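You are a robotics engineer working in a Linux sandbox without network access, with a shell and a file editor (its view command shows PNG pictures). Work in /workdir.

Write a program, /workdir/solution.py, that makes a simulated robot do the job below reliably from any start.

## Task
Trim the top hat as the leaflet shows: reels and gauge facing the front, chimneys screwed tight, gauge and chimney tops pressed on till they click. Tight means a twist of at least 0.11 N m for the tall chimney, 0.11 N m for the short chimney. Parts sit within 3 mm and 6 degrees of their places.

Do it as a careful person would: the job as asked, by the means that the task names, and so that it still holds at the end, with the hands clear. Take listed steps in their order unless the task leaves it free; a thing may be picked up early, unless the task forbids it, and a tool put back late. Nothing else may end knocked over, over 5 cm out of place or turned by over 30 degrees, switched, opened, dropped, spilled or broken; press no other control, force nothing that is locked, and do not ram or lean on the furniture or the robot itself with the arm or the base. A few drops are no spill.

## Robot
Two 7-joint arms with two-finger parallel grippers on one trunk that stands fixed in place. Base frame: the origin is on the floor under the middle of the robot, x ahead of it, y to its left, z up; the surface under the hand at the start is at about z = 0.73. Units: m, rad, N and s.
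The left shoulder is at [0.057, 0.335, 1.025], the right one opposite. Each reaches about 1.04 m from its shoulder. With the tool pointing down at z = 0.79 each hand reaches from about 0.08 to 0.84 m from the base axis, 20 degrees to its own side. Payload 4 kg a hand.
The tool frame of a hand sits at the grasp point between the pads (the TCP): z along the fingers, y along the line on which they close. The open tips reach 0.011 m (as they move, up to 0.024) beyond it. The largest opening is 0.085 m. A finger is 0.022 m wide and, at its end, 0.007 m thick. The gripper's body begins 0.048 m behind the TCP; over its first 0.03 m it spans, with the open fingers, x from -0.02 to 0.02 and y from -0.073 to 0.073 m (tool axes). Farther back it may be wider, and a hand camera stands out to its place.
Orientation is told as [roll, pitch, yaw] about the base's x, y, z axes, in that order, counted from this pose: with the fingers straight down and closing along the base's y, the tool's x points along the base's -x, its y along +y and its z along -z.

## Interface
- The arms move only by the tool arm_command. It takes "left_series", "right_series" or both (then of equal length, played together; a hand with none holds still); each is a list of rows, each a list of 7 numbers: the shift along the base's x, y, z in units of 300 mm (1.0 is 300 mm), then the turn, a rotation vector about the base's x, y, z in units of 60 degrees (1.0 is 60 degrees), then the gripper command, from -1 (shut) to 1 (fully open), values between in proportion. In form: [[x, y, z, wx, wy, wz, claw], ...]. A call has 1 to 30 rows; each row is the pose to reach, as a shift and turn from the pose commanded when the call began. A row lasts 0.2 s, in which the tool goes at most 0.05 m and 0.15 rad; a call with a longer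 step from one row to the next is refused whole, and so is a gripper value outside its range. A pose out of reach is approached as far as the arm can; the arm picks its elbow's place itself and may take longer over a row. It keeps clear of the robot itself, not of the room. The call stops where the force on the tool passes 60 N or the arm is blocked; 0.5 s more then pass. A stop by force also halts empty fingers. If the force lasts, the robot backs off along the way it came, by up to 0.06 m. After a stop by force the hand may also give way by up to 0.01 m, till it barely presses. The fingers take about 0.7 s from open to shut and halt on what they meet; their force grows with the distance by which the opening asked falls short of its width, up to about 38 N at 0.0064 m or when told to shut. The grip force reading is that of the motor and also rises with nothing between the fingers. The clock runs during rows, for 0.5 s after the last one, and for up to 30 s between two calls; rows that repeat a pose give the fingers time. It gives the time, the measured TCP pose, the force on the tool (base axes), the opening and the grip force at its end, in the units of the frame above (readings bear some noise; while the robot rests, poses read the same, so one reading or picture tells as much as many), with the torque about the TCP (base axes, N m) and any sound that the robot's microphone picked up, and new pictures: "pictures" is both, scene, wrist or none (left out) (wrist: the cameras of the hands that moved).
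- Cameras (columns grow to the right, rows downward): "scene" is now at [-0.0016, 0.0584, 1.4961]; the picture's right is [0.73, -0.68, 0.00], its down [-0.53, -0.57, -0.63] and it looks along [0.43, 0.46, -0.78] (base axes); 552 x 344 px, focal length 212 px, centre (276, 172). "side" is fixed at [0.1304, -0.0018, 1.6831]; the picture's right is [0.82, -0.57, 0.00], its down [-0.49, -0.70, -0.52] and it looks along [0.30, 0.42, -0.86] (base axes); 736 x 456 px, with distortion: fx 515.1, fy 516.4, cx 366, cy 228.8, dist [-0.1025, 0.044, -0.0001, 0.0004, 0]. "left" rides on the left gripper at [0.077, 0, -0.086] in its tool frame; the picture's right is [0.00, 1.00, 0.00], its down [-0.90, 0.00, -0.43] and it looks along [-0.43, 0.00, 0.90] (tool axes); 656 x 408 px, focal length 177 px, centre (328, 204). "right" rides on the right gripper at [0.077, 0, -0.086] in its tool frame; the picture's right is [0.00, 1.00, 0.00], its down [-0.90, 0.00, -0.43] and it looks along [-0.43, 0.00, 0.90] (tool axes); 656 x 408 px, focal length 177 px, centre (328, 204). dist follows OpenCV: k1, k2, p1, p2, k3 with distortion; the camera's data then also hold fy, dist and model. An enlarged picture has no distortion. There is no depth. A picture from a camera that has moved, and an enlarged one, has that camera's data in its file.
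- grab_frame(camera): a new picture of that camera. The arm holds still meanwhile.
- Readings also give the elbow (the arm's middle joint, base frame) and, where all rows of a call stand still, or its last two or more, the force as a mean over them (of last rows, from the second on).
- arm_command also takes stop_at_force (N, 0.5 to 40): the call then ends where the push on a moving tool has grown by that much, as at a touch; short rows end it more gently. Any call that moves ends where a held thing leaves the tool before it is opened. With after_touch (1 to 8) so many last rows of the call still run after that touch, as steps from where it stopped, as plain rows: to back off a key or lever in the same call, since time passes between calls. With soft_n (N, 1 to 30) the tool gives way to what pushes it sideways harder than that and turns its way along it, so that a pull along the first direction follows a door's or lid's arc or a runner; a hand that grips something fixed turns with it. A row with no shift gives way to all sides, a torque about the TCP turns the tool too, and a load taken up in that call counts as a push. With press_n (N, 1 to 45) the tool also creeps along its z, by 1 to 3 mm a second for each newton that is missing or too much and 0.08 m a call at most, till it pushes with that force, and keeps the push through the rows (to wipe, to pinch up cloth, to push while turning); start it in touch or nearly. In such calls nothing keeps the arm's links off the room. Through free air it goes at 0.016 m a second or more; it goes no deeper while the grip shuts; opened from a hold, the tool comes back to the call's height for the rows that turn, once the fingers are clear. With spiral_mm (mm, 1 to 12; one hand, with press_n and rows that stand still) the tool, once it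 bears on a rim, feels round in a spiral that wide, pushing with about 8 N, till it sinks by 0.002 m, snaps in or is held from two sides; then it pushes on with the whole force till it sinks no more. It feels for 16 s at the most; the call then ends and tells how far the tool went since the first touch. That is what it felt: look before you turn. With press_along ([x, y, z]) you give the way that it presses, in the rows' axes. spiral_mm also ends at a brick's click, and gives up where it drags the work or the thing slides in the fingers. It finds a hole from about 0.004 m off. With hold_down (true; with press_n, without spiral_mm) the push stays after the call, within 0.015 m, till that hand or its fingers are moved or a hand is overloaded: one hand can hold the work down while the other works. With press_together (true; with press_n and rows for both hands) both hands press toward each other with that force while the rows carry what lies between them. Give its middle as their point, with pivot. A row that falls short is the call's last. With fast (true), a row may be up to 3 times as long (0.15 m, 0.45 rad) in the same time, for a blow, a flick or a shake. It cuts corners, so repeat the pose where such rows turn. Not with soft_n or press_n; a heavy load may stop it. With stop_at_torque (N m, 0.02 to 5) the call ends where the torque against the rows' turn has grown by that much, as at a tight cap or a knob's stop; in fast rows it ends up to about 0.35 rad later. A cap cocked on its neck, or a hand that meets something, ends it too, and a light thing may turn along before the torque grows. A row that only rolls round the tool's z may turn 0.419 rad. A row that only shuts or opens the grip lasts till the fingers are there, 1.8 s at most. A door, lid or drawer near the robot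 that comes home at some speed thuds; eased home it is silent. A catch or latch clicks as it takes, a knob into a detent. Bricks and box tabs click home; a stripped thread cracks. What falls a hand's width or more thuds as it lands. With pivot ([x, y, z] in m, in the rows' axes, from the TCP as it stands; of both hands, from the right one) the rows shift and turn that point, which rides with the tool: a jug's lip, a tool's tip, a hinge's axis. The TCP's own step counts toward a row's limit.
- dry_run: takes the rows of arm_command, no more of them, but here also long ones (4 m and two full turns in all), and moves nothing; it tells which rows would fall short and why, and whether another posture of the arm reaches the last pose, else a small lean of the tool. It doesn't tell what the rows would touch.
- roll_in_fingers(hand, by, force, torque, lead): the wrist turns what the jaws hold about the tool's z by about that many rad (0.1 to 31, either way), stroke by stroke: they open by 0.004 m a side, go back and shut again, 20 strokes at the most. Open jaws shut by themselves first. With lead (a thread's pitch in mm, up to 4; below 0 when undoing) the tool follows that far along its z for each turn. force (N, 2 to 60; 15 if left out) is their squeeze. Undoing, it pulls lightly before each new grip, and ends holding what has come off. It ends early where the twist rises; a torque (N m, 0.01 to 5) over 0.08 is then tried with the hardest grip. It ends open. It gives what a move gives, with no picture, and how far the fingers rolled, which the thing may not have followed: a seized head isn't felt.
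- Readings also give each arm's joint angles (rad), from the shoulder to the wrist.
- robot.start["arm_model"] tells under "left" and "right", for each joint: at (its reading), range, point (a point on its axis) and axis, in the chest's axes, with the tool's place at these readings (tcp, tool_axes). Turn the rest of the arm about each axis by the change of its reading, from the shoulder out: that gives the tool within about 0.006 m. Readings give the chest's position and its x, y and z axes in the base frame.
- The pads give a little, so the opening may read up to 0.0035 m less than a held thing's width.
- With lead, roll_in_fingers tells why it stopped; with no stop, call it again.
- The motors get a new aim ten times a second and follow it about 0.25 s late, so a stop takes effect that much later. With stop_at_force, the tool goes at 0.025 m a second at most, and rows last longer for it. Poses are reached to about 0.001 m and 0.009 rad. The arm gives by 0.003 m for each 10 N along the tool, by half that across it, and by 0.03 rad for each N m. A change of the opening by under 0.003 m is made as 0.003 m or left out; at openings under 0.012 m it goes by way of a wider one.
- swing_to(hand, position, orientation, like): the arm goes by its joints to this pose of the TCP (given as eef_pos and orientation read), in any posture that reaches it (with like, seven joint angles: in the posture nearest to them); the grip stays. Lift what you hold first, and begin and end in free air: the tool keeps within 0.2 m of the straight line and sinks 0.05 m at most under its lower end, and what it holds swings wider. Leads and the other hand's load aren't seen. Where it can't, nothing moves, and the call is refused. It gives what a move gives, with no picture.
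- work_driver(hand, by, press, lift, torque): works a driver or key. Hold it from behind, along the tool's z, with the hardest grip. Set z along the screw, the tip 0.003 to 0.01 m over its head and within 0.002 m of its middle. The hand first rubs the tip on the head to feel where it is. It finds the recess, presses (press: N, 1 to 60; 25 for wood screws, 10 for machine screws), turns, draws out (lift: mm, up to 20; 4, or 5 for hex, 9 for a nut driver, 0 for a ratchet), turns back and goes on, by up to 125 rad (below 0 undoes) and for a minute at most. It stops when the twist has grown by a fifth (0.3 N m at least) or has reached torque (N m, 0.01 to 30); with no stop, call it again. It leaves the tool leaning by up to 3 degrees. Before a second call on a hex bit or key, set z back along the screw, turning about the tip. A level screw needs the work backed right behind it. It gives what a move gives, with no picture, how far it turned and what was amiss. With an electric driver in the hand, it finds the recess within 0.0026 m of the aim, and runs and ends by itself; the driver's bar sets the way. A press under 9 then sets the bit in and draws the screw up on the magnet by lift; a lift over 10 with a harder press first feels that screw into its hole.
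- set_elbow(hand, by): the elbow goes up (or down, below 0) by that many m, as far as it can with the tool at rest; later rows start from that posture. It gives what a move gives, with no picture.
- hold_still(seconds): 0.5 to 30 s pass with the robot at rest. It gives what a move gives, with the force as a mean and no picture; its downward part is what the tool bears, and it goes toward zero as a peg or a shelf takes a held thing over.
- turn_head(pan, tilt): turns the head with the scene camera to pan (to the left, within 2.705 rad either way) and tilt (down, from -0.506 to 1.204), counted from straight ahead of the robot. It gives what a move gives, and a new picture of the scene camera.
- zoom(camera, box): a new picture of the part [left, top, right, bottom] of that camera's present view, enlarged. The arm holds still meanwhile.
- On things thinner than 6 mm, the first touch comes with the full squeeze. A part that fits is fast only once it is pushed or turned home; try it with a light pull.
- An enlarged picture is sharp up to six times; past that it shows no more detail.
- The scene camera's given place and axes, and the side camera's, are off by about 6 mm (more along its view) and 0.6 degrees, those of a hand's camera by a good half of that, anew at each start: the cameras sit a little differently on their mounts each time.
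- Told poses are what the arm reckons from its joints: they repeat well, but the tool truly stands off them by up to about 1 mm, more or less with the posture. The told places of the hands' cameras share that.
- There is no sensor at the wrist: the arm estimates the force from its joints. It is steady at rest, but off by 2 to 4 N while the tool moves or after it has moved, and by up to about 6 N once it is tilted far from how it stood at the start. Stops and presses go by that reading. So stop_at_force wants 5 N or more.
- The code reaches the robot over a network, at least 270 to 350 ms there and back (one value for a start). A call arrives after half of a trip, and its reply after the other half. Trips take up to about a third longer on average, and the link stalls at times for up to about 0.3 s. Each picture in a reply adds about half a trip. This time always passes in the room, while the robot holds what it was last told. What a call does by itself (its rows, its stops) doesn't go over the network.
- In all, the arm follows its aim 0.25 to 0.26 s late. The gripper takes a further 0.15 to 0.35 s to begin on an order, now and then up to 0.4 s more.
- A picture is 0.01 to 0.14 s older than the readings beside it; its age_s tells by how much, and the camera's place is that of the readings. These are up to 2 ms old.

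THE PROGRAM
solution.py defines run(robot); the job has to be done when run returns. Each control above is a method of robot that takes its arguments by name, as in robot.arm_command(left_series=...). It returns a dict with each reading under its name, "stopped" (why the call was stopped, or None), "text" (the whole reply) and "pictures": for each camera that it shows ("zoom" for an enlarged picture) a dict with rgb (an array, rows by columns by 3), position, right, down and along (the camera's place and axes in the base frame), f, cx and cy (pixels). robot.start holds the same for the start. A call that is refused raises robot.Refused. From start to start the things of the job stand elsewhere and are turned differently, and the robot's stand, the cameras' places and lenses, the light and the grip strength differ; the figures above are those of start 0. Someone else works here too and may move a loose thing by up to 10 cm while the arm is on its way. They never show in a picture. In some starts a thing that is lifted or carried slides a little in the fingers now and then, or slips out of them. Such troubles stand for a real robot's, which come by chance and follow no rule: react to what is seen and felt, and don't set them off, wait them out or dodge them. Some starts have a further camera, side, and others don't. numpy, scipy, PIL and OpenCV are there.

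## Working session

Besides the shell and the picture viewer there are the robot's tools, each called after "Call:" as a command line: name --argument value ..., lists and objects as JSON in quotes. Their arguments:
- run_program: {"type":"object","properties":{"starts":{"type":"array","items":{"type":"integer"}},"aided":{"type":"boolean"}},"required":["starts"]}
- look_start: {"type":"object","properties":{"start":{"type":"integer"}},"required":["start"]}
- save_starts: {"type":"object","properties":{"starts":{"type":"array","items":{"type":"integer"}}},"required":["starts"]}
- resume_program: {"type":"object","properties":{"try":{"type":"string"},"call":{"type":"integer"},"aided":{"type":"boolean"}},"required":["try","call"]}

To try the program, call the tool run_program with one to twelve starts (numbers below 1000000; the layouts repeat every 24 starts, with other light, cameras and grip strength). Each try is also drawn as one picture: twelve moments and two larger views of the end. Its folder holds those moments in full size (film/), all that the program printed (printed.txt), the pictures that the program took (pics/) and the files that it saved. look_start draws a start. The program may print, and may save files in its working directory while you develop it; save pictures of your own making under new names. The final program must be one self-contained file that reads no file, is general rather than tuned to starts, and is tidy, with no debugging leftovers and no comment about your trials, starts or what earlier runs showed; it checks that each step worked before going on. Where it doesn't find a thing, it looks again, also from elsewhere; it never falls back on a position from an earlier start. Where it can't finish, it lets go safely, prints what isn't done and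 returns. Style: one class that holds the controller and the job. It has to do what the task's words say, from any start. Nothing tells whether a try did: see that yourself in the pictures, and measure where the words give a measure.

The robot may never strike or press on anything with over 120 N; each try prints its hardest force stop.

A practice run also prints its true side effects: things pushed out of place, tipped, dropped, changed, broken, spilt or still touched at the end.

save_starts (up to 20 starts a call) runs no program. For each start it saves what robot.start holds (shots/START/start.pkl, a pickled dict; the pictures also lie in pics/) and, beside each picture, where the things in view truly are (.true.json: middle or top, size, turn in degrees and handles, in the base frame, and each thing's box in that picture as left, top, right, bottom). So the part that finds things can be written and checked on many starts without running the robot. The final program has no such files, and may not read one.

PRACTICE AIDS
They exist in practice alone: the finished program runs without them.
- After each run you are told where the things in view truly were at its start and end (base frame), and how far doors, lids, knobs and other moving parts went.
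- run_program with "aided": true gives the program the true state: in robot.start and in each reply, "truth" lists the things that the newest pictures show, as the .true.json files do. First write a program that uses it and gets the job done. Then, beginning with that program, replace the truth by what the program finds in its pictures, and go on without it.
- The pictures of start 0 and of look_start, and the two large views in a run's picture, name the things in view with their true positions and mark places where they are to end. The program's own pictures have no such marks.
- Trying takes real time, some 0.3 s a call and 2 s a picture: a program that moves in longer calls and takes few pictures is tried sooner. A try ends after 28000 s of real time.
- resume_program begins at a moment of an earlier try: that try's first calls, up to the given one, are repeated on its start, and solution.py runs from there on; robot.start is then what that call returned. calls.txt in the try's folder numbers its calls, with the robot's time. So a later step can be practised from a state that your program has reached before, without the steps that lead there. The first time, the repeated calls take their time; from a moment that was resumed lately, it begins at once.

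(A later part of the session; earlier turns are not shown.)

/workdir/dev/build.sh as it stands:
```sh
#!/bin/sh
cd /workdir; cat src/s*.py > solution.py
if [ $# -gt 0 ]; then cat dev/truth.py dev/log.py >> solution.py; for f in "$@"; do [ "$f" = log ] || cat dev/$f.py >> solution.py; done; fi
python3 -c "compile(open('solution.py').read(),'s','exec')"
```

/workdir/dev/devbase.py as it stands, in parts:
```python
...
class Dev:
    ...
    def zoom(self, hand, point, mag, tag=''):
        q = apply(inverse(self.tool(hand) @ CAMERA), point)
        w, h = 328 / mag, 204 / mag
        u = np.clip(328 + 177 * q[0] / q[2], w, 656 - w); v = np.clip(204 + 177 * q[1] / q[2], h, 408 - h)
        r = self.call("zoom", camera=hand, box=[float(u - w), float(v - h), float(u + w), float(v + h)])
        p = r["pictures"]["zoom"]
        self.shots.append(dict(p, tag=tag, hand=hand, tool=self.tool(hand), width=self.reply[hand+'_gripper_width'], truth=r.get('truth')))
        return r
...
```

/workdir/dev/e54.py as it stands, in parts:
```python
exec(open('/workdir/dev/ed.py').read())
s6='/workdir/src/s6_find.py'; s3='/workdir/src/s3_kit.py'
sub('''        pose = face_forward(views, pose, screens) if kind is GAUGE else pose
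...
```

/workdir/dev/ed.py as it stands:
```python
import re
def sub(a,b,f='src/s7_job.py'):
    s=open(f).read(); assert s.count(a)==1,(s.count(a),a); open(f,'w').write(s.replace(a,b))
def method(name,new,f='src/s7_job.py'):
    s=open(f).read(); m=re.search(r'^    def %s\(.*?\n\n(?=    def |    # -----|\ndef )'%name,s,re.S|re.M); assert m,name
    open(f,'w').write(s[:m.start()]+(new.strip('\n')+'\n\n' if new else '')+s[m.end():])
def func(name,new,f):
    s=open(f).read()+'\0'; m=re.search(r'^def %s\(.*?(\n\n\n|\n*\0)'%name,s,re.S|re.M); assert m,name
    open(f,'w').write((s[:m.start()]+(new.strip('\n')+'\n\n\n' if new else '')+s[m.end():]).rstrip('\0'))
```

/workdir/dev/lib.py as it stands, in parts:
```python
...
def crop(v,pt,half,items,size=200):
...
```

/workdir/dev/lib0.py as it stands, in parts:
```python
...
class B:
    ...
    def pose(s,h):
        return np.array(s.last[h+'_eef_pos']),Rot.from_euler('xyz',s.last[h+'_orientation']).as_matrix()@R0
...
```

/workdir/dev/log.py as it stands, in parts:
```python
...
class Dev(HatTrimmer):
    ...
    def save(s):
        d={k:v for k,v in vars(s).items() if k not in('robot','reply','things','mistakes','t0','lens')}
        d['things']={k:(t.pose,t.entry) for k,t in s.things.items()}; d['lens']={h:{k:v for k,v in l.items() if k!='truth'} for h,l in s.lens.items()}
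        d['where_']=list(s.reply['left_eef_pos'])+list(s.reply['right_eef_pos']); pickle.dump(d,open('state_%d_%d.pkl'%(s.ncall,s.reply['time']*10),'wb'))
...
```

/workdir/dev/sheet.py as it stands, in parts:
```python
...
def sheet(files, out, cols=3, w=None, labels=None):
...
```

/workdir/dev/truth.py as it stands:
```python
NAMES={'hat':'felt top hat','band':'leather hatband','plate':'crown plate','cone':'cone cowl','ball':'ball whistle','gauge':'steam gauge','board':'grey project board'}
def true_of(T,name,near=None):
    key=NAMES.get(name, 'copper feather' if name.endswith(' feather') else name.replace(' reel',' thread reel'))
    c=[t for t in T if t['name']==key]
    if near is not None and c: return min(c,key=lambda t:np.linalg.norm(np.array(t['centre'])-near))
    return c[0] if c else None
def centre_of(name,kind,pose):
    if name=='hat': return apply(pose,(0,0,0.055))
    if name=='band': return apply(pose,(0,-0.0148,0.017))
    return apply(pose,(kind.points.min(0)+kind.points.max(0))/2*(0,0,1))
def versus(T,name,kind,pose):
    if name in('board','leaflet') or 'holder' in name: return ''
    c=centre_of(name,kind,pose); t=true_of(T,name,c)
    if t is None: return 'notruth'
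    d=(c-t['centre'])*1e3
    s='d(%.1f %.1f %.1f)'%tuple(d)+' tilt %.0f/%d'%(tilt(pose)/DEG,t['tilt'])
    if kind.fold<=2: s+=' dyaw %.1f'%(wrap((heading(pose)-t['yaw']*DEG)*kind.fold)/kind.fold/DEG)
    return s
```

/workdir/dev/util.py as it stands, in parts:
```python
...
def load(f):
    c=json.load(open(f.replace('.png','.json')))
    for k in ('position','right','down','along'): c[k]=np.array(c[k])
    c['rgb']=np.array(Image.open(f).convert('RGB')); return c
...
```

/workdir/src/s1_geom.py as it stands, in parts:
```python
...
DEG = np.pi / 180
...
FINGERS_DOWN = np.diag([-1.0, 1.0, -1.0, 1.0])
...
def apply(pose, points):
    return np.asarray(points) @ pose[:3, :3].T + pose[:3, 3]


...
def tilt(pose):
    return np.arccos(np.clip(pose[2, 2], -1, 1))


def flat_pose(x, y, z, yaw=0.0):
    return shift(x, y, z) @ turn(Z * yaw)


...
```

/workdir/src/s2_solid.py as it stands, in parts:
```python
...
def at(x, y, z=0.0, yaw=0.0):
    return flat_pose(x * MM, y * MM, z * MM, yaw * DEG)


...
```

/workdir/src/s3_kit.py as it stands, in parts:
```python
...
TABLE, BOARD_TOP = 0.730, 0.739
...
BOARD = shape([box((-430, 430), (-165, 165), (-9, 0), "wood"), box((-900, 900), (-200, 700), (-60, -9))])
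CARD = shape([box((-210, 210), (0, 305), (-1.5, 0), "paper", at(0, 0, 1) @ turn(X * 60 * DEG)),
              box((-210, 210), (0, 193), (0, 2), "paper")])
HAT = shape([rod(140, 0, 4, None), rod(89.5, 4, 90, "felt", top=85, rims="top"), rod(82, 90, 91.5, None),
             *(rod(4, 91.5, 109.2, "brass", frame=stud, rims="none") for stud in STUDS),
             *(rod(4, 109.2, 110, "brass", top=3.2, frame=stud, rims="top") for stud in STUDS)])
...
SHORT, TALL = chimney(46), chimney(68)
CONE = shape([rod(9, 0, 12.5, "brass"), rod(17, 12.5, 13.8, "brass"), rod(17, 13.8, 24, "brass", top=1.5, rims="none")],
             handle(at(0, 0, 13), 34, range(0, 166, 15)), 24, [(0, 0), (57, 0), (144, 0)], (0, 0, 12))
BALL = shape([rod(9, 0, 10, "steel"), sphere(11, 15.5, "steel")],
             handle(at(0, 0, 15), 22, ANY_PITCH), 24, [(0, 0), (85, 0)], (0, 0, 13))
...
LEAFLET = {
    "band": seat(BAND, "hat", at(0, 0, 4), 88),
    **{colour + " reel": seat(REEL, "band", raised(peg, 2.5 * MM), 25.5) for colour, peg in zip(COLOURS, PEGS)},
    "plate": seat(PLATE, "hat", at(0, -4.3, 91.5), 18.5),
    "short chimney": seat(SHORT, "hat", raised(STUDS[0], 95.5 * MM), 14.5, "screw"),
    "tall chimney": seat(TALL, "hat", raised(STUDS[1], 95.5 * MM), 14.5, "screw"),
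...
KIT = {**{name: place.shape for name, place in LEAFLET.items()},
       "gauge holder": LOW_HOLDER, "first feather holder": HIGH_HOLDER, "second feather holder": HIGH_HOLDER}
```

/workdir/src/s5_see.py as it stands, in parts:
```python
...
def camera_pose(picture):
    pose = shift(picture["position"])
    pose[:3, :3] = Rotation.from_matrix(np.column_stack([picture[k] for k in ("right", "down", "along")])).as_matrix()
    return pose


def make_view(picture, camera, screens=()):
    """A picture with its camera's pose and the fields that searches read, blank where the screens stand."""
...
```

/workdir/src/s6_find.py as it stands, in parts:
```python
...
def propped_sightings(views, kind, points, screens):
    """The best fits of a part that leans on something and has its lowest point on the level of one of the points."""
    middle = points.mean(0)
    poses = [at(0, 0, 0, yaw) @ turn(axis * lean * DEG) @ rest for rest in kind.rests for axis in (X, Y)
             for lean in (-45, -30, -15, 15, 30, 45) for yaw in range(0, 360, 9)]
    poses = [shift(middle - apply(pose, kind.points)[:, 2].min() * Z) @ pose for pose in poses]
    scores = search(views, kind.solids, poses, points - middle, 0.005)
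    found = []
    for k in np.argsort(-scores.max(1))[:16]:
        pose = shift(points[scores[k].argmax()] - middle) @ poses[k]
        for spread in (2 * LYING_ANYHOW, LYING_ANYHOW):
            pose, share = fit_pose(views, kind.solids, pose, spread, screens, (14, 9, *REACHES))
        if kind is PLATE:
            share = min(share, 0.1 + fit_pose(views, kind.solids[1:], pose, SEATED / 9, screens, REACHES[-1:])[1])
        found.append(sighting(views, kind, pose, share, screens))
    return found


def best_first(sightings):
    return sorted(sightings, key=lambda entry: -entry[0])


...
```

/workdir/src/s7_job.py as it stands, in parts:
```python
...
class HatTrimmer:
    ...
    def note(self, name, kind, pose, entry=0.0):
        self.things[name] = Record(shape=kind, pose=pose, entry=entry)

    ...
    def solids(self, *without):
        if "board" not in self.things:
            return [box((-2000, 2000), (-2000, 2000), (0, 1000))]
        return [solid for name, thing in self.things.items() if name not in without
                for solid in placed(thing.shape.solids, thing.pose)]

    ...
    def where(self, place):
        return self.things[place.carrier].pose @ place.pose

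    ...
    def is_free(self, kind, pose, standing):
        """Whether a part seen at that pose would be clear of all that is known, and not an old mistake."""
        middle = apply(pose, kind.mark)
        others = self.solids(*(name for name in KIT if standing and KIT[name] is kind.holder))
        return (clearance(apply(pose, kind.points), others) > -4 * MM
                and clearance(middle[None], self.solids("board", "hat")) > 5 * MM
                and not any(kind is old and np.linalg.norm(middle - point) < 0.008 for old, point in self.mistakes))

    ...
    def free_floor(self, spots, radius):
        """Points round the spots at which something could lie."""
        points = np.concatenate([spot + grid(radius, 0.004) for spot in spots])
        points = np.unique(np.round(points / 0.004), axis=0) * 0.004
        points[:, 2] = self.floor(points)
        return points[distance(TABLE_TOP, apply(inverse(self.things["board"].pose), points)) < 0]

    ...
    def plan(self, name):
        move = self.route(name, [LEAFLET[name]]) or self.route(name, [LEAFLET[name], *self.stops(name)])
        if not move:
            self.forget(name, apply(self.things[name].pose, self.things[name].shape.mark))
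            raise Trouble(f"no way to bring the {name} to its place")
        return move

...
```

View /workdir/dev/a.png

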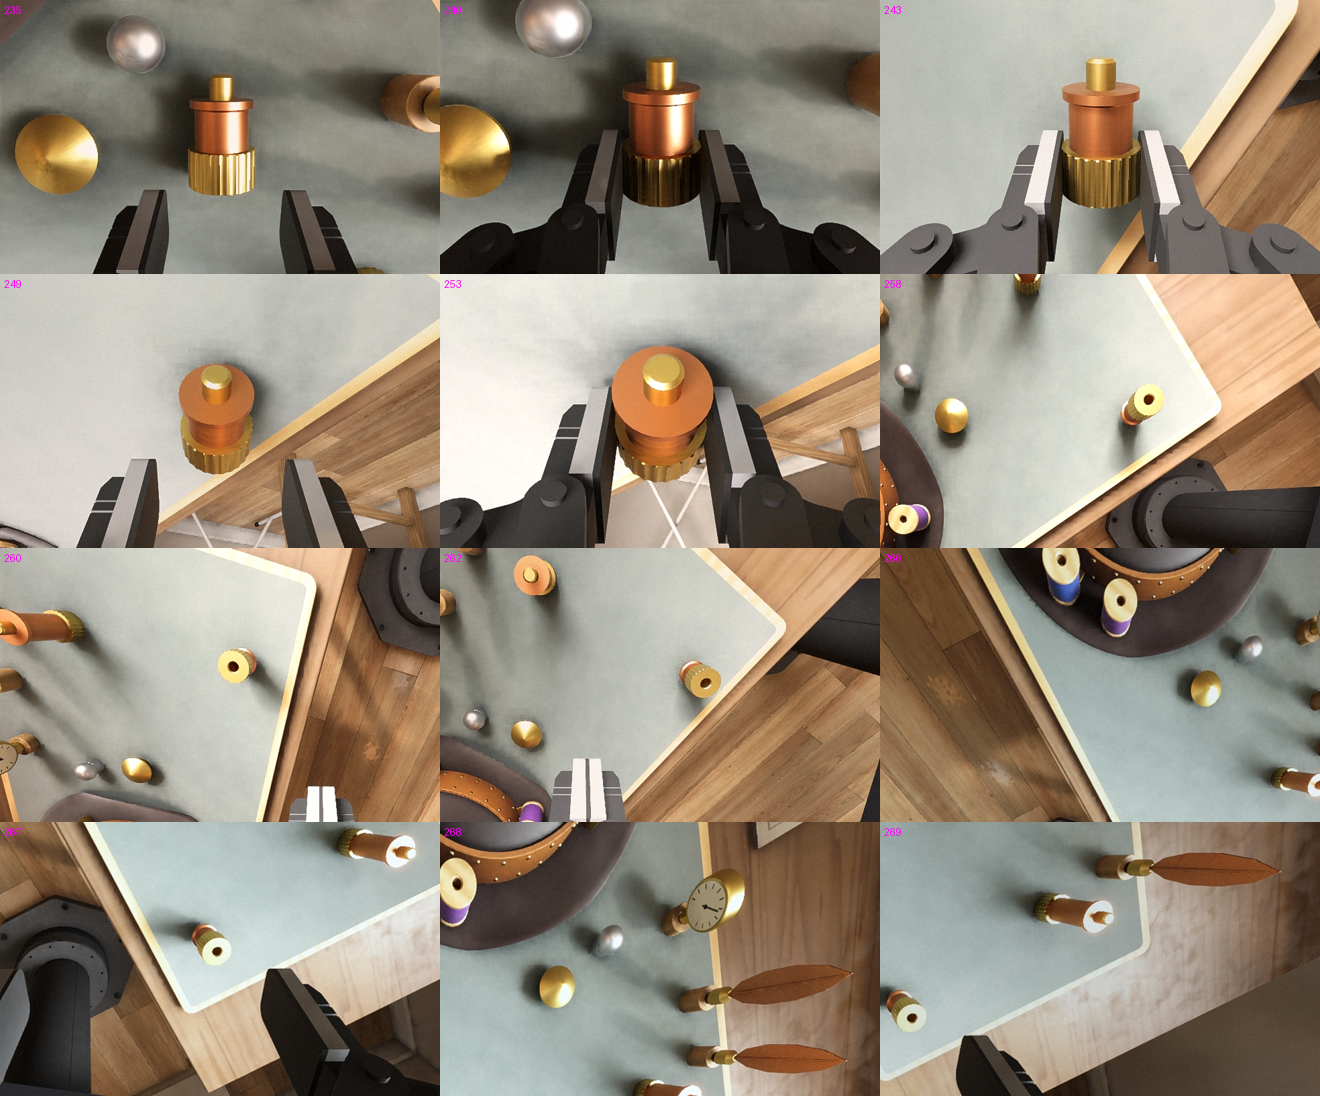

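```bash
cd /workdir; python3 - <<'E'
from PIL import Image, ImageDraw
d='runs/051_start1021/pics/'
ks=[207,213,215,219,223,225,229,231,233]
W,H=440,274
im=Image.new('RGB',(3*W,3*H))
for i,k in enumerate(ks):
    a=Image.open(d+'%03d_zoom.png'%k).convert('RGB').resize((W,H)); ImageDraw.Draw(a).text((4,4),str(k),fill=(255,0,255)); im.paste(a,((i%3)*W,(i//3)*H))
im.save('dev/a.png')
E
cat dev/c70.py | head -40; cat dev/log.py | head -80
```

```text
exec(open('/workdir/dev/lib.py').read()); exec(open('/workdir/dev/truth.py').read())
KINDS={**KIT,'hat':HAT,'board':BOARD,'leaflet':CARD}
def rebuild(d):
    s=object.__new__(HatTrimmer); s.things={k:Record(shape=KINDS[k],pose=p.copy(),entry=e) for k,(p,e) in d['things'].items()}
    s.on_hat=list(d['on_hat']); s.hand=d['hand']; s.held=d['held'] and Record(**d['held']); s.tool=lambda hand=None:d['tool']; s.width=lambda hand=None:d['width']; s.mount={d['hand']:d['mount']}
    return s
if __name__=='__main__':
  ims=[];lab=[]
  for a in sys.argv[1:]:
    run,k=a.split(':'); d=loadv(run,int(k)); v=d['v']; s=rebuild(d); place=LEAFLET[s.held.name]
    for step in range(3):
        if step==1: s.locate(place.carrier,v)
        if step==2: s.home_in(place,v)
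        c=s.things[place.carrier]; W=s.where(place)
        ims.append(crop(v,W[:3,3]+7*MM*Z,14*MM,[(c.shape.solids,c.pose)],320)); lab.append(a[4:]+' %d %s'%(step,np.round(W[:2,3]*1e3,1)))
  sheet(ims,'dev/a.png',3,None,lab)


# ================================================================ dev logging
import pickle, time, re
def pack(view):
    d={k:v for k,v in vars(view).items() if k in('camera','f','centre','screens')}
    d['png']=cv2.imencode('.png',view.rgb)[1]; return d
class Dev(HatTrimmer):
    def __init__(s,robot):
        super().__init__(robot); s.T=list(robot.start.get('truth') or []); s.n=0; s.ncall=0; s.fresh=[]; s.t0=time.time()
    def say(s,*a): print('[%d|%.0f]'%(s.ncall,s.reply['time']),*a,file=open('log.txt','a'))
    def call(s,name,**a):
        s.ncall+=1; r=super().call(name,**a)
        if r.get('truth') is not None and name in('zoom','grab_frame'):
            s.fresh=list(r['truth']); names={t['name'] for t in s.fresh}
            s.T=s.fresh+[t for t in s.T if t['name'] not in names or ('feather' in t['name'] and not any(np.linalg.norm(np.subtract(t['centre'],o['centre']))<.02 for o in s.fresh))]
        extra=[l for l in r['text'].split('\n') if re.search('heard|reach',l,re.I)]
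        if name=='swing_to': s.say('swing',s.hand,np.round(r[s.hand+'_joint angles'],2),'psi %.0f'%(s.swivel()/DEG))
        if (r.get('stopped') and 'stop_at_torque' not in a) or extra:
            s.say('   ',name,'stopped:',r.get('stopped'),'F',np.round(r.get(s.hand+'_wrist_force',0),1),extra or '')
        return r
    def picture(s,points,margin):
        v=super().picture(points,margin); s.n+=1
        pickle.dump(dict(view=pack(v),tool=s.tool(),hand=s.hand,width=s.width(),mount=s.mount[s.hand],truth=s.fresh,allT=s.T,call=s.ncall,
             by=[f.name for f in __import__('traceback').extract_stack()][::-1][1:6],on_hat=list(s.on_hat),
             things={k:(t.pose,t.entry) for k,t in s.things.items()},held=s.held and dict(vars(s.held))),open('v%03d.pkl'%s.n,'wb'))
        return v
    def vs(s,name):
        t=s.things.get(name); return versus(s.T,name,t.shape,t.pose) if t and s.T else ''
    def calibrate(s):
        m=s.mount[s.hand]; super().calibrate(); d,w=difference(m,s.mount[s.hand])
        s.say('calibrated',s.hand,s.calibrated,np.round(d*1e3,1),np.round(w/DEG,2),s.vs('hat'))
    def find_hat(s):
        super().find_hat(); s.say('hat',s.vs('hat'))
    def locate(s,name,view,*a,**k):
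        n0=len(SHARES); before=s.things[name].pose; ok=super().locate(name,view,*a,**k); d,w=difference(before,s.things[name].pose)
        s.say('  locate v%d'%s.n,name,ok,*['%.2f'%x for x in SHARES[n0:]],'moved',np.round(d*1e3,1),'%.1f'%(w[2]/DEG),'err',s.vs(name),*(['yaws',[t and t['yaw'] for t in (true_of(s.fresh,n) for n in('hat','short chimney','tall chimney'))]] if len(a)>2 else [])); return ok
    def home_in(s,place,view):
        sp=s.where(place)[:3,3]; r=super().home_in(place,view); s.say('  home_in',r,'%.2f'%SHARES[-1],np.round((s.where(place)[:3,3]-sp)*1e3,1)); return r
    def look_in_hand(s,pushed=False):
        n0=s.n; h=s.held; before=h.pose; ref=not h.imprint; super().look_in_hand(pushed); k=s.things[h.name].shape; m=shift(k.mark); P=s.tool()@h.pose
        c=centre_of(h.name,k,P); t=true_of(s.fresh,h.name,c)
        s.say('  %s v%d'%('BLIND' if n0==s.n else 'ref' if ref else 'inhand',s.n),'' if np.allclose(before,h.pose,atol=1e-6) else 'SLID %s'%np.round(np.r_[difference(before@m,h.pose@m)][[0,2,4]]/(MM,MM,DEG),1),t and 'true-est tool %s tilt %d/%.0f'%(np.round((t['centre']-c)@s.tool()[:3,:3]*1e3,1),t['tilt'],tilt(P)/DEG))
    def plan(s,name):
        t0=time.time(); m=super().plan(name); lean=lambda T:np.arccos(min(1,-T[2,2]))/DEG; P=s.things[name].pose@m.grasp
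        s.say('PLAN',name,m.hand,'lean %.0f/%.0f'%(lean(P),lean(m.goal)),'w %.1f'%(m.width*1e3),'' if m.place is LEAFLET[name] else '(stop)','%.1fs'%(time.time()-t0)); return m
    def grip(s,opening):
        w=super().grip(opening)
        if not opening and not getattr(s,'tw',0): s.say('  grip %.1f'%(w*1e3))
        return w
    def put(s,place,goal):
        super().put(place,goal); s.say('  put: above goal',np.round((s.tool()@s.held.pose-s.where(place))[:3,3]*1e3,1))
    def seating(s,name):
        r=super().seating(name); s.say('  seating v%d'%s.n,name,r[1],*['%.2f'%x for x in SHARES[-3:]],s.seated(name)); return r
    def seated(s,name):
        h=true_of(s.T,'hat'); 
        if h is None or name not in s.things: return ''
        H=flat_pose(*h['centre'][:2],BOARD_TOP,h['yaw']*DEG); t=true_of(s.T,name,s.things[name].pose[:3,3])
        return t and 'TRUE in hat %s foot %.0f yaw %.0f tilt %d'%(np.round(apply(inverse(H),t['centre'])*1e3).astype(int),(t['foot_top_z'][0]-BOARD_TOP)*1e3,wrap((t['yaw']-h['yaw'])*DEG)/DEG,t['tilt'])
    def press(s,name):
        s.save(); s.say('PRESS',name)
        try: super().press(name)
        finally: s.say('  pressed lean %.0f'%(np.arccos(min(1,-s.tool()[2,2]))/DEG),s.snapped)
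    def save(s):
        d={k:v for k,v in vars(s).items() if k not in('robot','reply','things','mistakes','t0','lens')}
        d['things']={k:(t.pose,t.entry) for k,t in s.things.items()}; d['lens']={h:{k:v for k,v in l.items() if k!='truth'} for h,l in s.lens.items()}
        d['where_']=list(s.reply['left_eef_pos'])+list(s.reply['right_eef_pos']); pickle.dump(d,open('state_%d_%d.pkl'%(s.ncall,s.reply['time']*10),'wb'))
    def bring(s,name): s.tw=[]; s.save(); s.say('BRING',name); super().bring(name)
    def screw(s,name):
        s.save(); s.say('SCREW',name); s.tw=[0]
        try: super().screw(name)
        finally: s.say('  winds',*s.tw[1:]); s.say('  screwed',name in s.tight,'lean %.0f'%(np.arccos(min(1,-s.tool()[2,2]))/DEG),s.seated(name),'hat',true_of(s.T,'hat') and true_of(s.T,'hat')['yaw'])
    def wind(s,axis,by,sink=0.0,feeling=False):
        g=super().wind(axis,by,sink,feeling); r=s.reply
        if by>0: s.tw.append('%.0f%s/%.1f/%.0f'%(g/DEG,'!'*bool(r['stopped']),s.width()*1e3,r[s.hand+'_wrist_force'][2]))
        return g
    def review(s):
        n0=len(SHARES); b=s.things['board'].pose; r=super().review(); s.say('  REVIEW',r,*['%.2f'%x for x in SHARES[n0:]],'board',np.round(np.r_[difference(b,s.things['board'].pose)][[0,1,5]]/(MM,MM,DEG),1),*[k+' '+s.vs(k) for k in ('gauge','left feather') if r and k in s.things]); return r
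    def drag(s,name,move,pose,mark): super().drag(name,move,pose,mark); s.say('  dragged',name,s.vs(name),'to goal',np.round(np.r_[difference(s.things[name].pose,pose)][[0,1,5]]/(MM,MM,DEG),1))
    def slide_hat(s,pose,name): s.save(); s.say('SLIDE',name); super().slide_hat(pose,name); s.say('  hat',s.vs('hat'))
```

View /workdir/dev/a.png

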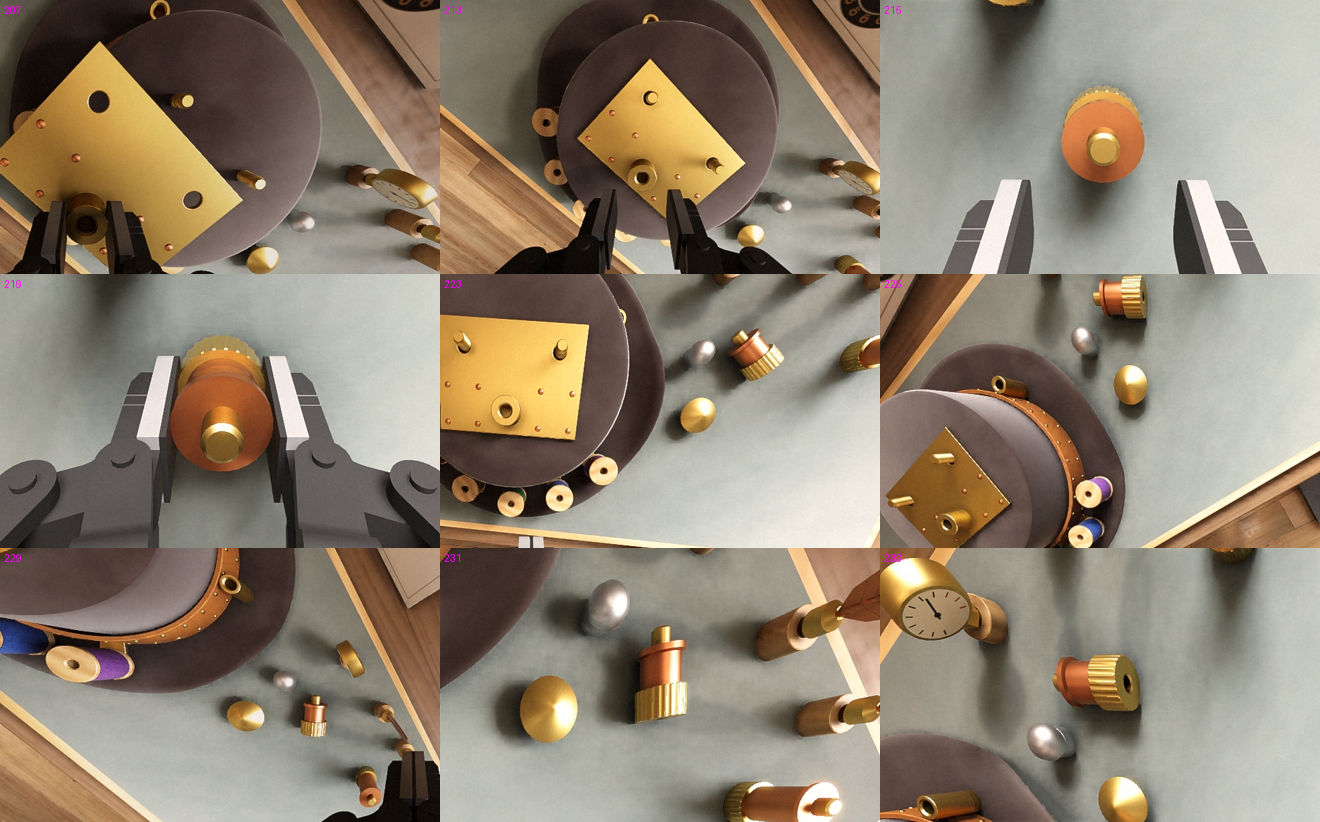

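```bash
cd /workdir; ls -d runs/*start13 runs/*start37 runs/*start61 2>/dev/null; for r in $(ls -d runs/*start13 runs/*start37 runs/*start61 2>/dev/null); do echo $r; grep -h -i "slipped\|SLID\|PLAN short\|PLAN tall" $r/log.txt 2>/dev/null | cut -c1-150 | head -20; done; echo; grep -l "slipped" runs/0[345]*/log.txt | while read f; do echo $f; grep -B6 "slipped" $f | grep "PLAN\|slipped" | cut -c1-120; done
```

```text
runs/046_start13
runs/046_start13
[80|240]   inhand v33 SLID [-7.5 11.6 -6. ] None
[92|268]   ref v37 SLID [-0.5 -0.1 -0. ] None
[107|300]   ref v42 SLID [ 0.1  0.  -0. ] None
[122|329]   ref v47 SLID [ 0.5 -0.  -0. ] None
[124|333] TROUBLE the green reel slipped out of the fingers
[136|352]   ref v52 SLID [ 0.  0. -0.] None
[151|380]   ref v57 SLID [-0.  0. -0.] None
[166|406]   ref v62 SLID [-0.2  0.  -0. ] None
[169|412]   inhand v63 SLID [0.8 6.1 0.5] None
[192|462]   inhand v70 SLID [ 0.2 -0.7 10.8] None
[215|520] PLAN short chimney left lean 15/15 w 27.5  0.2s
[221|530]   ref v79 SLID [ 0.2  0.1 -0. ] None
[235|557]   inhand v84 SLID [ 0.2 -0.6  2.6] None
[339|795] PLAN tall chimney left lean 30/30 w 26.0  0.1s
[345|806]   ref v110 SLID [ 0.2  0.1 -0. ] None
[387|895]   inhand v122 SLID [-2.  -1.3 -4.5] None
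[391|906] PLAN tall chimney left lean 30/30 w 26.0  0.1s
[397|915]   ref v124 SLID [ 0.2  0.1 -0. ] None
[498|1137] SLIDE plate
[507|1155] SLIDE plate

runs/039_start30/log.txt
[97|280] PLAN yellow reel left lean 15/15 w 27.5  0.6s
[105|297] TROUBLE the yellow reel slipped out of the fingers
runs/040_start29/log.txt
[356|653] PLAN plate right lean 22/20 w 20.0  0.1s
[368|683] TROUBLE the plate slipped out of the fingers
[613|1198] TROUBLE the ball slipped out of the fingers
runs/040_start34/log.txt
[110|367] PLAN red reel left lean 15/15 w 27.5  0.1s
[118|381] TROUBLE the red reel slipped out of the fingers
runs/042_start79/log.txt
[662|1404] PLAN left feather left lean 10/10 w 2.4  0.3s
[669|1418] TROUBLE the left feather slipped out of the fingers
runs/046_start13/log.txt
[116|317] PLAN green reel left lean 0/0 w 27.5  0.8s
[124|333] TROUBLE the green reel slipped out of the fingers
runs/050_start16/log.txt
[202|683] PLAN short chimney left lean 0/0 w 27.5  0.3s
[210|700] TROUBLE the short chimney slipped out of the fingers
[408|1169] PLAN cone left lean 0/0 w 34.0  0.3s
[416|1185] TROUBLE the cone slipped out of the fingers
runs/050_start18/log.txt
[154|433] PLAN plate left lean 20/20 w 20.0  0.2s
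[161|445] TROUBLE the plate slipped out of the fingers
runs/050_start19/log.txt
[144|340] PLAN plate left lean 18/10 w 20.0  0.2s
[151|350] TROUBLE the plate slipped out of the fingers
runs/050_start23/log.txt
[205|572] PLAN plate right lean 10/10 w 20.0  0.1s
[213|585] TROUBLE the plate slipped out of the fingers
```

```bash
cd /workdir; grep -v "arm_command$\|zoom$" runs/051_start1014/calls.txt | cut -c1-200 | head -30; sed -n 774,800p src/s7_job.py
```

```text
1 8.7 s swing_to
2 17.3 s swing_to
13 41.7 s swing_to
15 49.0 s set_elbow
31 95.2 s set_elbow
48 170.7 s set_elbow
183 443.6 s set_elbow
319 803.4 s set_elbow
421 1023.3 s swing_to
        """Pushes a part straight down with the shut fingertips till it is heard to snap in."""
        thing, others = self.things[name], self.solids(name)
        top = thing.shape.points[:, 2].max() * Z
        fingertip, points = ATTITUDES @ at(0, 3, -24), hand_points(0, 4 * MM)
        tools = shift(apply(thing.pose, top)) @ fingertip
        cost = np.array([strain(hand, tools) + strain(hand, raised(tools, 0.03)) + 30 * (1 + tools[:, 2, 2])
                         + 30 * tools[:, 2, 1] ** 2 + 0.5 * (hand != self.hand) for hand in self.calibrated])
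        for hand, k in zip(*np.unravel_index(np.argsort(cost, None), cost.shape)):
            if np.isinf(cost[hand, k]):
                raise Trouble(f"no room to press the {name}")
            if clearance(apply(tools[k], points), others) > 6 * MM:
                break
        self.use(self.calibrated[hand])
        self.opening[self.hand] = 0.0
        self.travel(raised(tools[k], 0.03))
        if not self.locate(name, self.look_at(name, 0.05), 0.006, 3 * DEG):
            self.rule_out_move()
        tool = shift(apply(thing.pose, top)) @ fingertip[k]
        self.move(raised(tool, 6 * MM))
        for step in [7 * MM] + [3 * MM] * 18:
            self.move(raised(self.tool(), -step), 0.015)
            if self.snapped or self.reply[self.hand + "_wrist_force"][2] > 36:
                break
        self.move(raised(tool, 0.035), 0.05)
        if not self.snapped:
            self.on_hat.remove(name)
            raise Trouble(f"the {name} doesn't click")
```

```bash
cd /workdir; python3 - <<'E'
exec(open('/workdir/dev/ed.py').read())
s6='/workdir/src/s6_find.py'
sub('''    """The best fits of a part that leans on something and has its lowest point on the level of one of the points."""
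''','''    """The best fits of a part that leans on something or stands on its head, on the level of one of the points."""
''',s6)
sub('''             for lean in (-45, -30, -15, 15, 30, 45) for yaw in range(0, 360, 9)]
''','''             for lean in (-45, -30, -15, 15, 30, 45) for yaw in range(0, 360, 9)]
    poses += [FINGERS_DOWN] * (kind is SHORT or kind is TALL)
''',s6)
E
grep -n "FINGERS_DOWN =" src/*.py; cat dev/lib.py | head -30; sh dev/build.sh
cat > dev/c77.py <<'E'
__name__='x'; exec(open('/workdir/dev/c70.py').read())
import json
from PIL import Image
def pic(k):
    d=json.load(open('runs/051_start1021/pics/%03d_zoom.json'%k)); d['rgb']=np.array(Image.open('runs/051_start1021/pics/%03d_zoom.png'%k).convert('RGB'))
    for n in('position','right','down','along'): d[n]=np.array(d[n])
    return make_view(d,camera_pose(d))
s=object.__new__(HatTrimmer); s.things={}; s.held=None; s.mistakes=[]; s.last_seen={}; s.hand='left'; s.calibrated=['left','right']; s.balked=[]
H=flat_pose(.778,.094,BOARD_TOP,-135*DEG+0)
s.note('hat',HAT,H); s.note('board',BOARD,H); s.note('leaflet',CARD,H@at(0,250,-9)); s.on_hat=['hat']
for n in list(LEAFLET)[:7]: s.note(n,KIT[n],s.where(LEAFLET[n])); s.on_hat.append(n)
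print([ (n,np.round(s.things[n].pose[:3,3],3)) for n in ('red reel','plate')])
s.note('tall chimney',TALL,flat_pose(.591,-.179,BOARD_TOP)); s.note('cone',CONE,flat_pose(.643,-.03,BOARD_TOP)); s.note('ball',BALL,flat_pose(.692,-.059,BOARD_TOP))
views=[pic(k) for k in (258,260,262)]
spot=np.array([.49,-.07,BOARD_TOP]); t0=time.time()
F=best_first(propped_sightings(views,SHORT,s.free_floor([spot],0.11),s.solids('board')))
print('%.0fs'%(time.time()-t0),[(round(f[0],2),round(tilt(f[2])/DEG),s.is_free(SHORT,f[2],False)) for f in F[:8]],np.round(apply(F[0][2],[0,0,.023]),3))
sheet([crop(v,apply(F[0][2],SHORT.mark),0.05,[(SHORT.solids,F[0][2])],330) for v in views],'dev/a.png',3)
name='short chimney'; s.note(name,SHORT,F[0][2]); lean=lambda T:np.arccos(min(1,-T[2,2]))/DEG
for i in range(4):
    t0=time.time(); m=s.plan(name); P=s.things[name].pose@m.grasp
    print('plan',m.hand,m.width,'lean %.0f/%.0f'%(lean(P),lean(m.goal)),'tilt',round(tilt(s.where(m.place))/DEG),m.place is LEAFLET[name],np.round(s.where(m.place)[:3,3],3),'%.1fs'%(time.time()-t0))
    if m.place is LEAFLET[name]: break
    s.note(name,SHORT,s.where(m.place))
E
OMP_NUM_THREADS=1 python3 dev/c77.py
```

```text
src/s1_geom.py:14:FINGERS_DOWN = np.diag([-1.0, 1.0, -1.0, 1.0])
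import sys,glob,pickle,time,json
sys.path.insert(0,'/workdir/dev')
for _f in sorted(glob.glob('/workdir/src/s*.py')): exec(compile(open(_f).read(),_f,'exec'))
from sheet import sheet
from util import load
np.set_printoptions(suppress=True,precision=4,linewidth=160)
def draw(view, items, scale=1, gamma=0.8):
    im=(255*(np.clip(view.rgb,0,255)/255)**gamma).astype(np.uint8)
    im=cv2.resize(im,None,fx=scale,fy=scale,interpolation=cv2.INTER_CUBIC)
    for solids,pose in items:
        P,px,n=seen_edges(view,solids,pose,4)
        for q in px[inside(view,px,0)]:
            x,y=((q+0.5)*scale).astype(int); im[y:y+max(1,scale//2+1),x:x+max(1,scale//2+1)]=(0,255,0)
    return im
def loadv(run,k):
    d=pickle.load(open(f'/workdir/runs/{run}/v{k:03d}.pkl','rb')); v=d['view']
    rgb=cv2.imdecode(v['png'],1); cx,cy=v['centre']+0.5
    d['v']=make_view(dict(rgb=rgb,f=v['f'],cx=cx,cy=cy),v['camera'],v['screens']); return d
def rounds(run):
    import re
    return [(int(a),int(b),h) for a,b,h in re.findall(r'round (\d+) (\d+) (\w+)',logof(run))]

import os
def logof(run):
    f=f'/workdir/runs/{run}/log.txt'; return open(f if os.path.exists(f) else f'/workdir/runs/{run}/printed.txt').read()
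def crop(v,pt,half,items,size=200):
    c=project(v,pt); r=half*v.f/np.linalg.norm(pt-v.camera[:3,3])*1.15; k=size/2/r
    im=cv2.warpAffine(v.rgb,np.array([[k,0,size/2-k*c[0]],[0,k,size/2-k*c[1]]]),(size,size),flags=cv2.INTER_CUBIC)
    for solids,pose in items:
        for q in seen_edges(v,solids,pose,5/k)[1]:
[('red reel', array([0.792, 0.207, 0.745])), ('plate', array([0.775, 0.097, 0.83 ]))]
16s [(np.float64(0.41), 5, True), (np.float64(0.41), 5, True), (np.float64(0.41), 5, True), (np.float64(0.41), 5, True), (np.float64(0.4), 5, True), (np.float64(0.4), 5, True), (np.float64(0.4), 5, True), (np.float64(0.4), 6, True)] [ 0.458 -0.066  0.773]
plan left 0.0275 lean 10/15 tilt 0 True [0.765 0.059 0.834] 0.1s
```

View /workdir/dev/a.png

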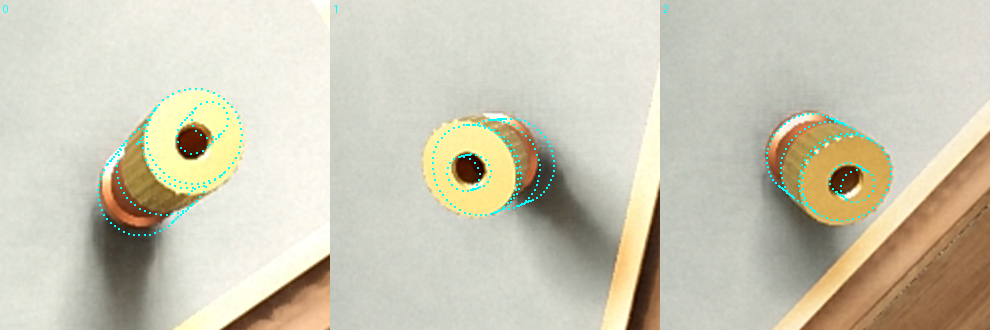

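```bash
cd /workdir; python3 - <<'E'
from PIL import Image, ImageDraw
import glob
fs=sorted(glob.glob('runs/051_start1014/pics/*zoom.png'))
print(len(fs))
fs=fs[28:]
W,H=164,102; C=10
im=Image.new('RGB',(C*W,((len(fs)+C-1)//C)*H))
for i,f in enumerate(fs):
    a=Image.open(f).convert('RGB').resize((W,H)); ImageDraw.Draw(a).text((4,4),f[-12:-9],fill=(0,255,255)); im.paste(a,((i%C)*W,(i//C)*H))
im.save('dev/b.png')
E
```

```text
122
```

View /workdir/dev/b.png

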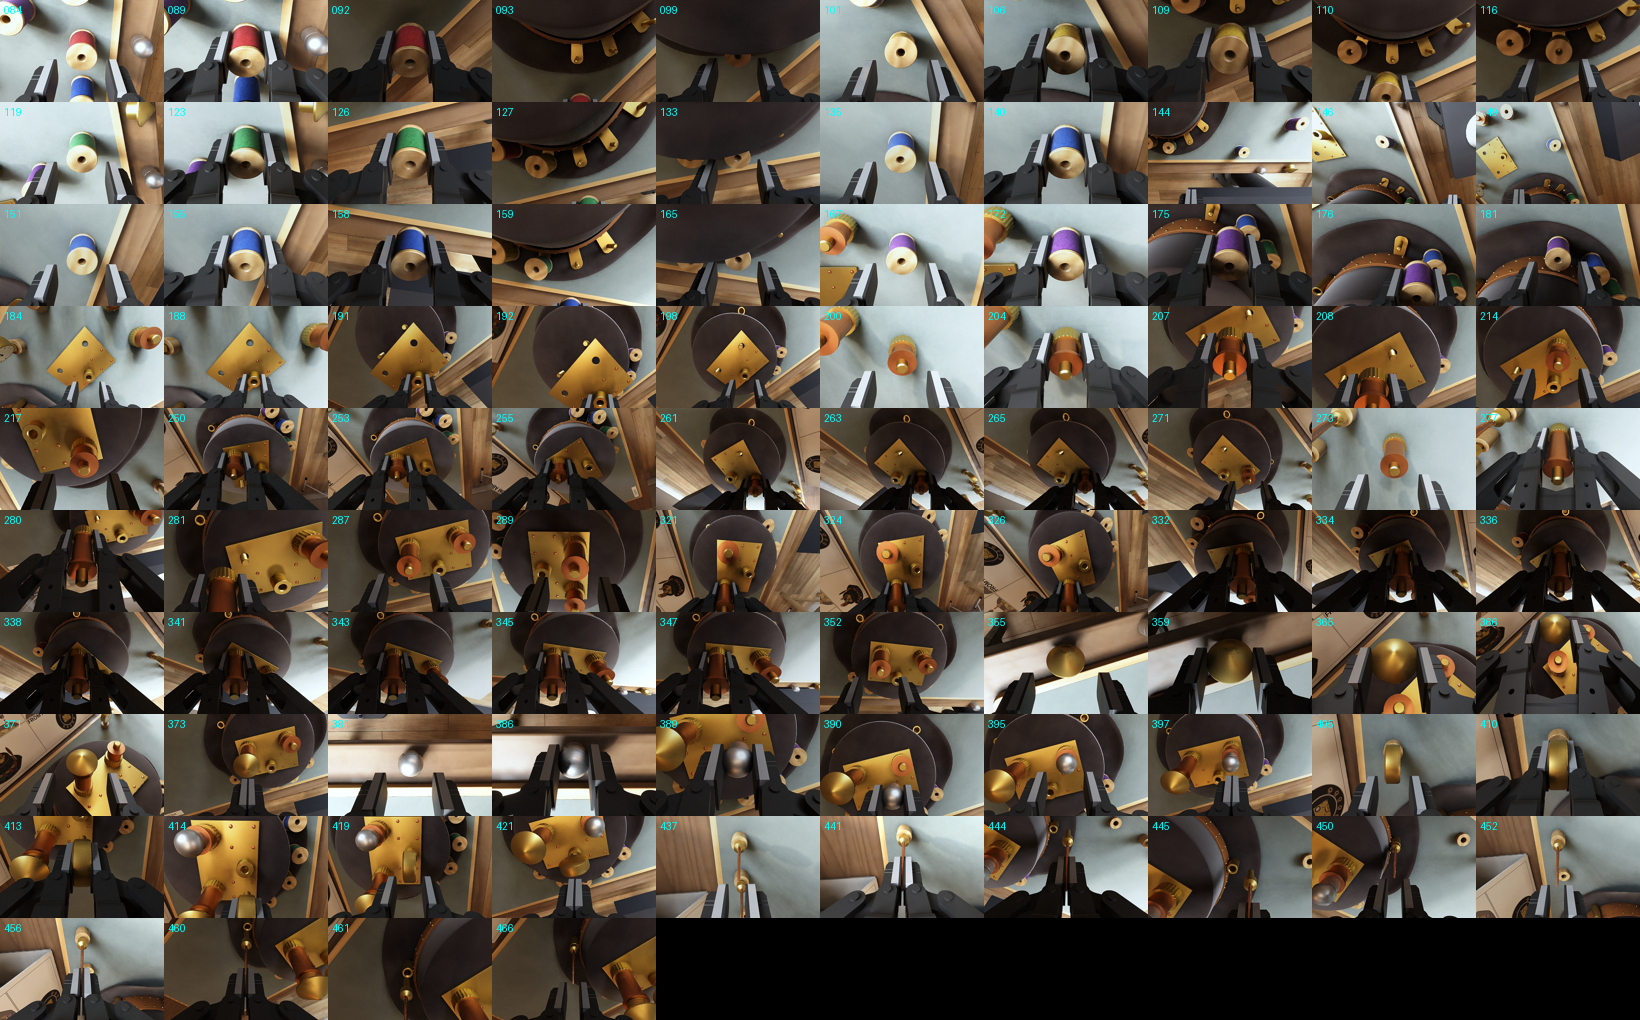

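```bash
cd /workdir; sed -n 1,200p src/s2_solid.py | grep -n "def rod" -A22; grep -n "def edges" -A48 src/s2_solid.py; grep -n "def search" -A32 src/s5_see.py
```

```text
12:def rod(radius, z0, z1, stuff, top=None, bore=0.0, frame=np.eye(4), rims="both"):
13-    """A cylinder, cone or tube round the z axis of `frame`; `rims` names the ends that show an edge."""
14-    top = radius if top is None else top
15-    return Record(round=True, frame=frame, z=(z0 * MM, z1 * MM), r=(radius * MM, top * MM), bore=bore * MM,
16-                  stuff=stuff, rims=rims, middle=apply(frame, Z * (z0 + z1) / 2 * MM),
17-                  size=np.hypot(max(radius, top), (z1 - z0) / 2) * MM)
18-
19-
20-def sphere(radius, z, stuff):
21-    """A ball: it takes up the room of a cylinder and is seen as a disc that faces the eye."""
22-    return rod(radius, z - radius, z + radius, stuff, rims="ball")
23-
24-
25-def slab(points, z0, z1, stuff, frame=np.eye(4)):
26-    """A prism on the convex hull of the points."""
27-    corners = cv2.convexHull(np.float32(points))[:, 0].astype(float) * MM
28-    sides = unit(np.roll(corners, -1, 0) - corners)
29-    normals = np.column_stack([sides[:, 1], -sides[:, 0]])
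30-    middle = corners.mean(0)
31-    return Record(round=False, frame=frame, z=(z0 * MM, z1 * MM), corners=corners, normals=normals,
32-                  offsets=np.sum(normals * corners, 1), stuff=stuff, rims="both",
33-                  middle=apply(frame, [*middle, (z0 + z1) / 2 * MM]),
34-                  size=np.hypot(np.linalg.norm(corners - middle, axis=1).max(), (z1 - z0) / 2 * MM))
148:def edges(solids, eye, spacing, screens=()):
149-    """The edges of the solids that the eye can see past the solids themselves and the screens."""
150-    lines = [outline(facing(solid, eye), eye, spacing) for solid in solids if solid.stuff]
151-    points, directions = (np.concatenate(column) for column in zip(*lines))
152-    shown = ~hidden([*solids, *screens], points, eye)
153-    return points[shown], directions[shown]
154-
155-
156-def surface(solid, spacing):
157-    """Points spread over a solid's side and ends."""
158-    levels = np.linspace(*solid.z, max(2, int(np.ceil((solid.z[1] - solid.z[0]) / spacing)) + 1))
159-    if solid.round:
160-        rings = [(np.interp(z, solid.z, solid.r), z) for z in levels]
161-        rings += [(r, z) for z, wall in zip(solid.z, solid.r)
162-                  for r in np.arange(wall - spacing, solid.bore, -spacing)]
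163-        points = np.concatenate([circle(r, z, spacing)[0] for r, z in rings])
164-    else:
165-        corners = solid.corners
166-        rim = np.concatenate([np.linspace(a, b, int(np.ceil(np.linalg.norm(b - a) / spacing)), endpoint=False)
167-                              for a, b in zip(corners, np.roll(corners, -1, 0))])
168-        axes = [np.arange(low + spacing / 2, high, spacing) for low, high in zip(corners.min(0), corners.max(0))]
169-        face = np.stack(np.meshgrid(*axes), -1).reshape(-1, 2)
170-        face = face[np.max(face @ solid.normals.T - solid.offsets, 1) < 0]
171-        layers = [(rim, z) for z in levels] + [(face, z) for z in solid.z]
172-        points = np.concatenate([np.column_stack([flat, np.full(len(flat), z)]) for flat, z in layers])
173-    return apply(solid.frame, points)
174-
175-
176-def skin(solids, spacing):
177-    return np.concatenate([surface(solid, spacing) for solid in solids])
178-
179-
154:def search(views, solids, poses, offsets, step, screens=()):
155-    """How well the pictures' grain runs along the solids' edges, for each pose shifted by each offset."""
156-    total, count = np.zeros((2, len(poses), len(offsets)))
157-    for view in views:
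158-        view = reduced(view, apply(poses[0], solids[-1].middle), step / 1.7)
159-        moves = np.float32(offsets @ view.camera[:3, :3])[:, None]
160-        for k, pose in enumerate(poses):
161-            points, _, normals = seen_edges(view, solids, pose, 3, screens)
162-            if len(points):
163-                q = np.float32(apply(inverse(view.camera), points)) + moves
164-                pixels = q[..., :2] * (view.f / np.maximum(q[..., 2:], 1e-3)) + np.float32(view.centre)
165-                total[k] += sample(view.grain, pixels).reshape(len(offsets), -1) @ np.float32(doubled(normals)).ravel()
166-                count[k] += inside(view, pixels, 0).sum(1)
167-    return total / (count + 0.25 * count.max() + 10)
168-
169-
170-def turned(pose, point, swing, solids, step, axis=Z):
171-    """The pose turned about a point by up to `swing` either way, in turns that move the solids by a step."""
172-    arm = max(np.linalg.norm(np.cross(apply(pose, s.middle) - point, axis)) + 0.7 * s.size for s in solids)
173-    count = int(swing * arm / (1.5 * step) + 0.5)
174-    return [turn(axis * swing * k / max(count, 1), point) @ pose for k in range(-count, count + 1)]
175-
176-
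177-def track(views, solids, poses, radius, step, spread, screens=(), bare=None):
178-    """Searches round the poses, then fits; returns the best pose and the share of edges that fit.
179-
180-    bare: points of the thing at which a picture should show no edges.
181-    """
182-    offsets = grid(radius, step)
183-    scores = search(views, solids, poses, offsets, step, screens) - 0.03 * np.linalg.norm(offsets, axis=1) / radius
184-    for view, k in itertools.product(views, range(0 if bare is None else len(poses))):
185-        grain = sample(view.grain, project(view, apply(poses[k], bare) + offsets[:, None]))
186-        scores[k] -= np.linalg.norm(grain, axis=2).mean(1)
```

```bash
cd /workdir; python3 - <<'E'
exec(open('/workdir/dev/ed.py').read())
s6='/workdir/src/s6_find.py'
sub('''    for k in np.argsort(-scores.max(1))[:16]:
''','''    for k in {*np.argsort(-scores.max(1))[:16], len(poses) - 1}:
''',s6)
E
OMP_NUM_THREADS=1 python3 dev/c77.py
```

```text
[('red reel', array([0.792, 0.207, 0.745])), ('plate', array([0.775, 0.097, 0.83 ]))]
16s [(np.float64(0.58), 180, True), (np.float64(0.41), 5, True), (np.float64(0.41), 5, True), (np.float64(0.41), 5, True), (np.float64(0.41), 5, True), (np.float64(0.4), 5, True), (np.float64(0.4), 5, True), (np.float64(0.4), 5, True)] [ 0.458 -0.066  0.764]
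plan left 0.0275 lean 60/29 tilt 91 False [ 0.454 -0.089  0.753] 1.1s
plan left 0.0275 lean 61/30 tilt 0 True [0.765 0.059 0.834] 0.1s
```

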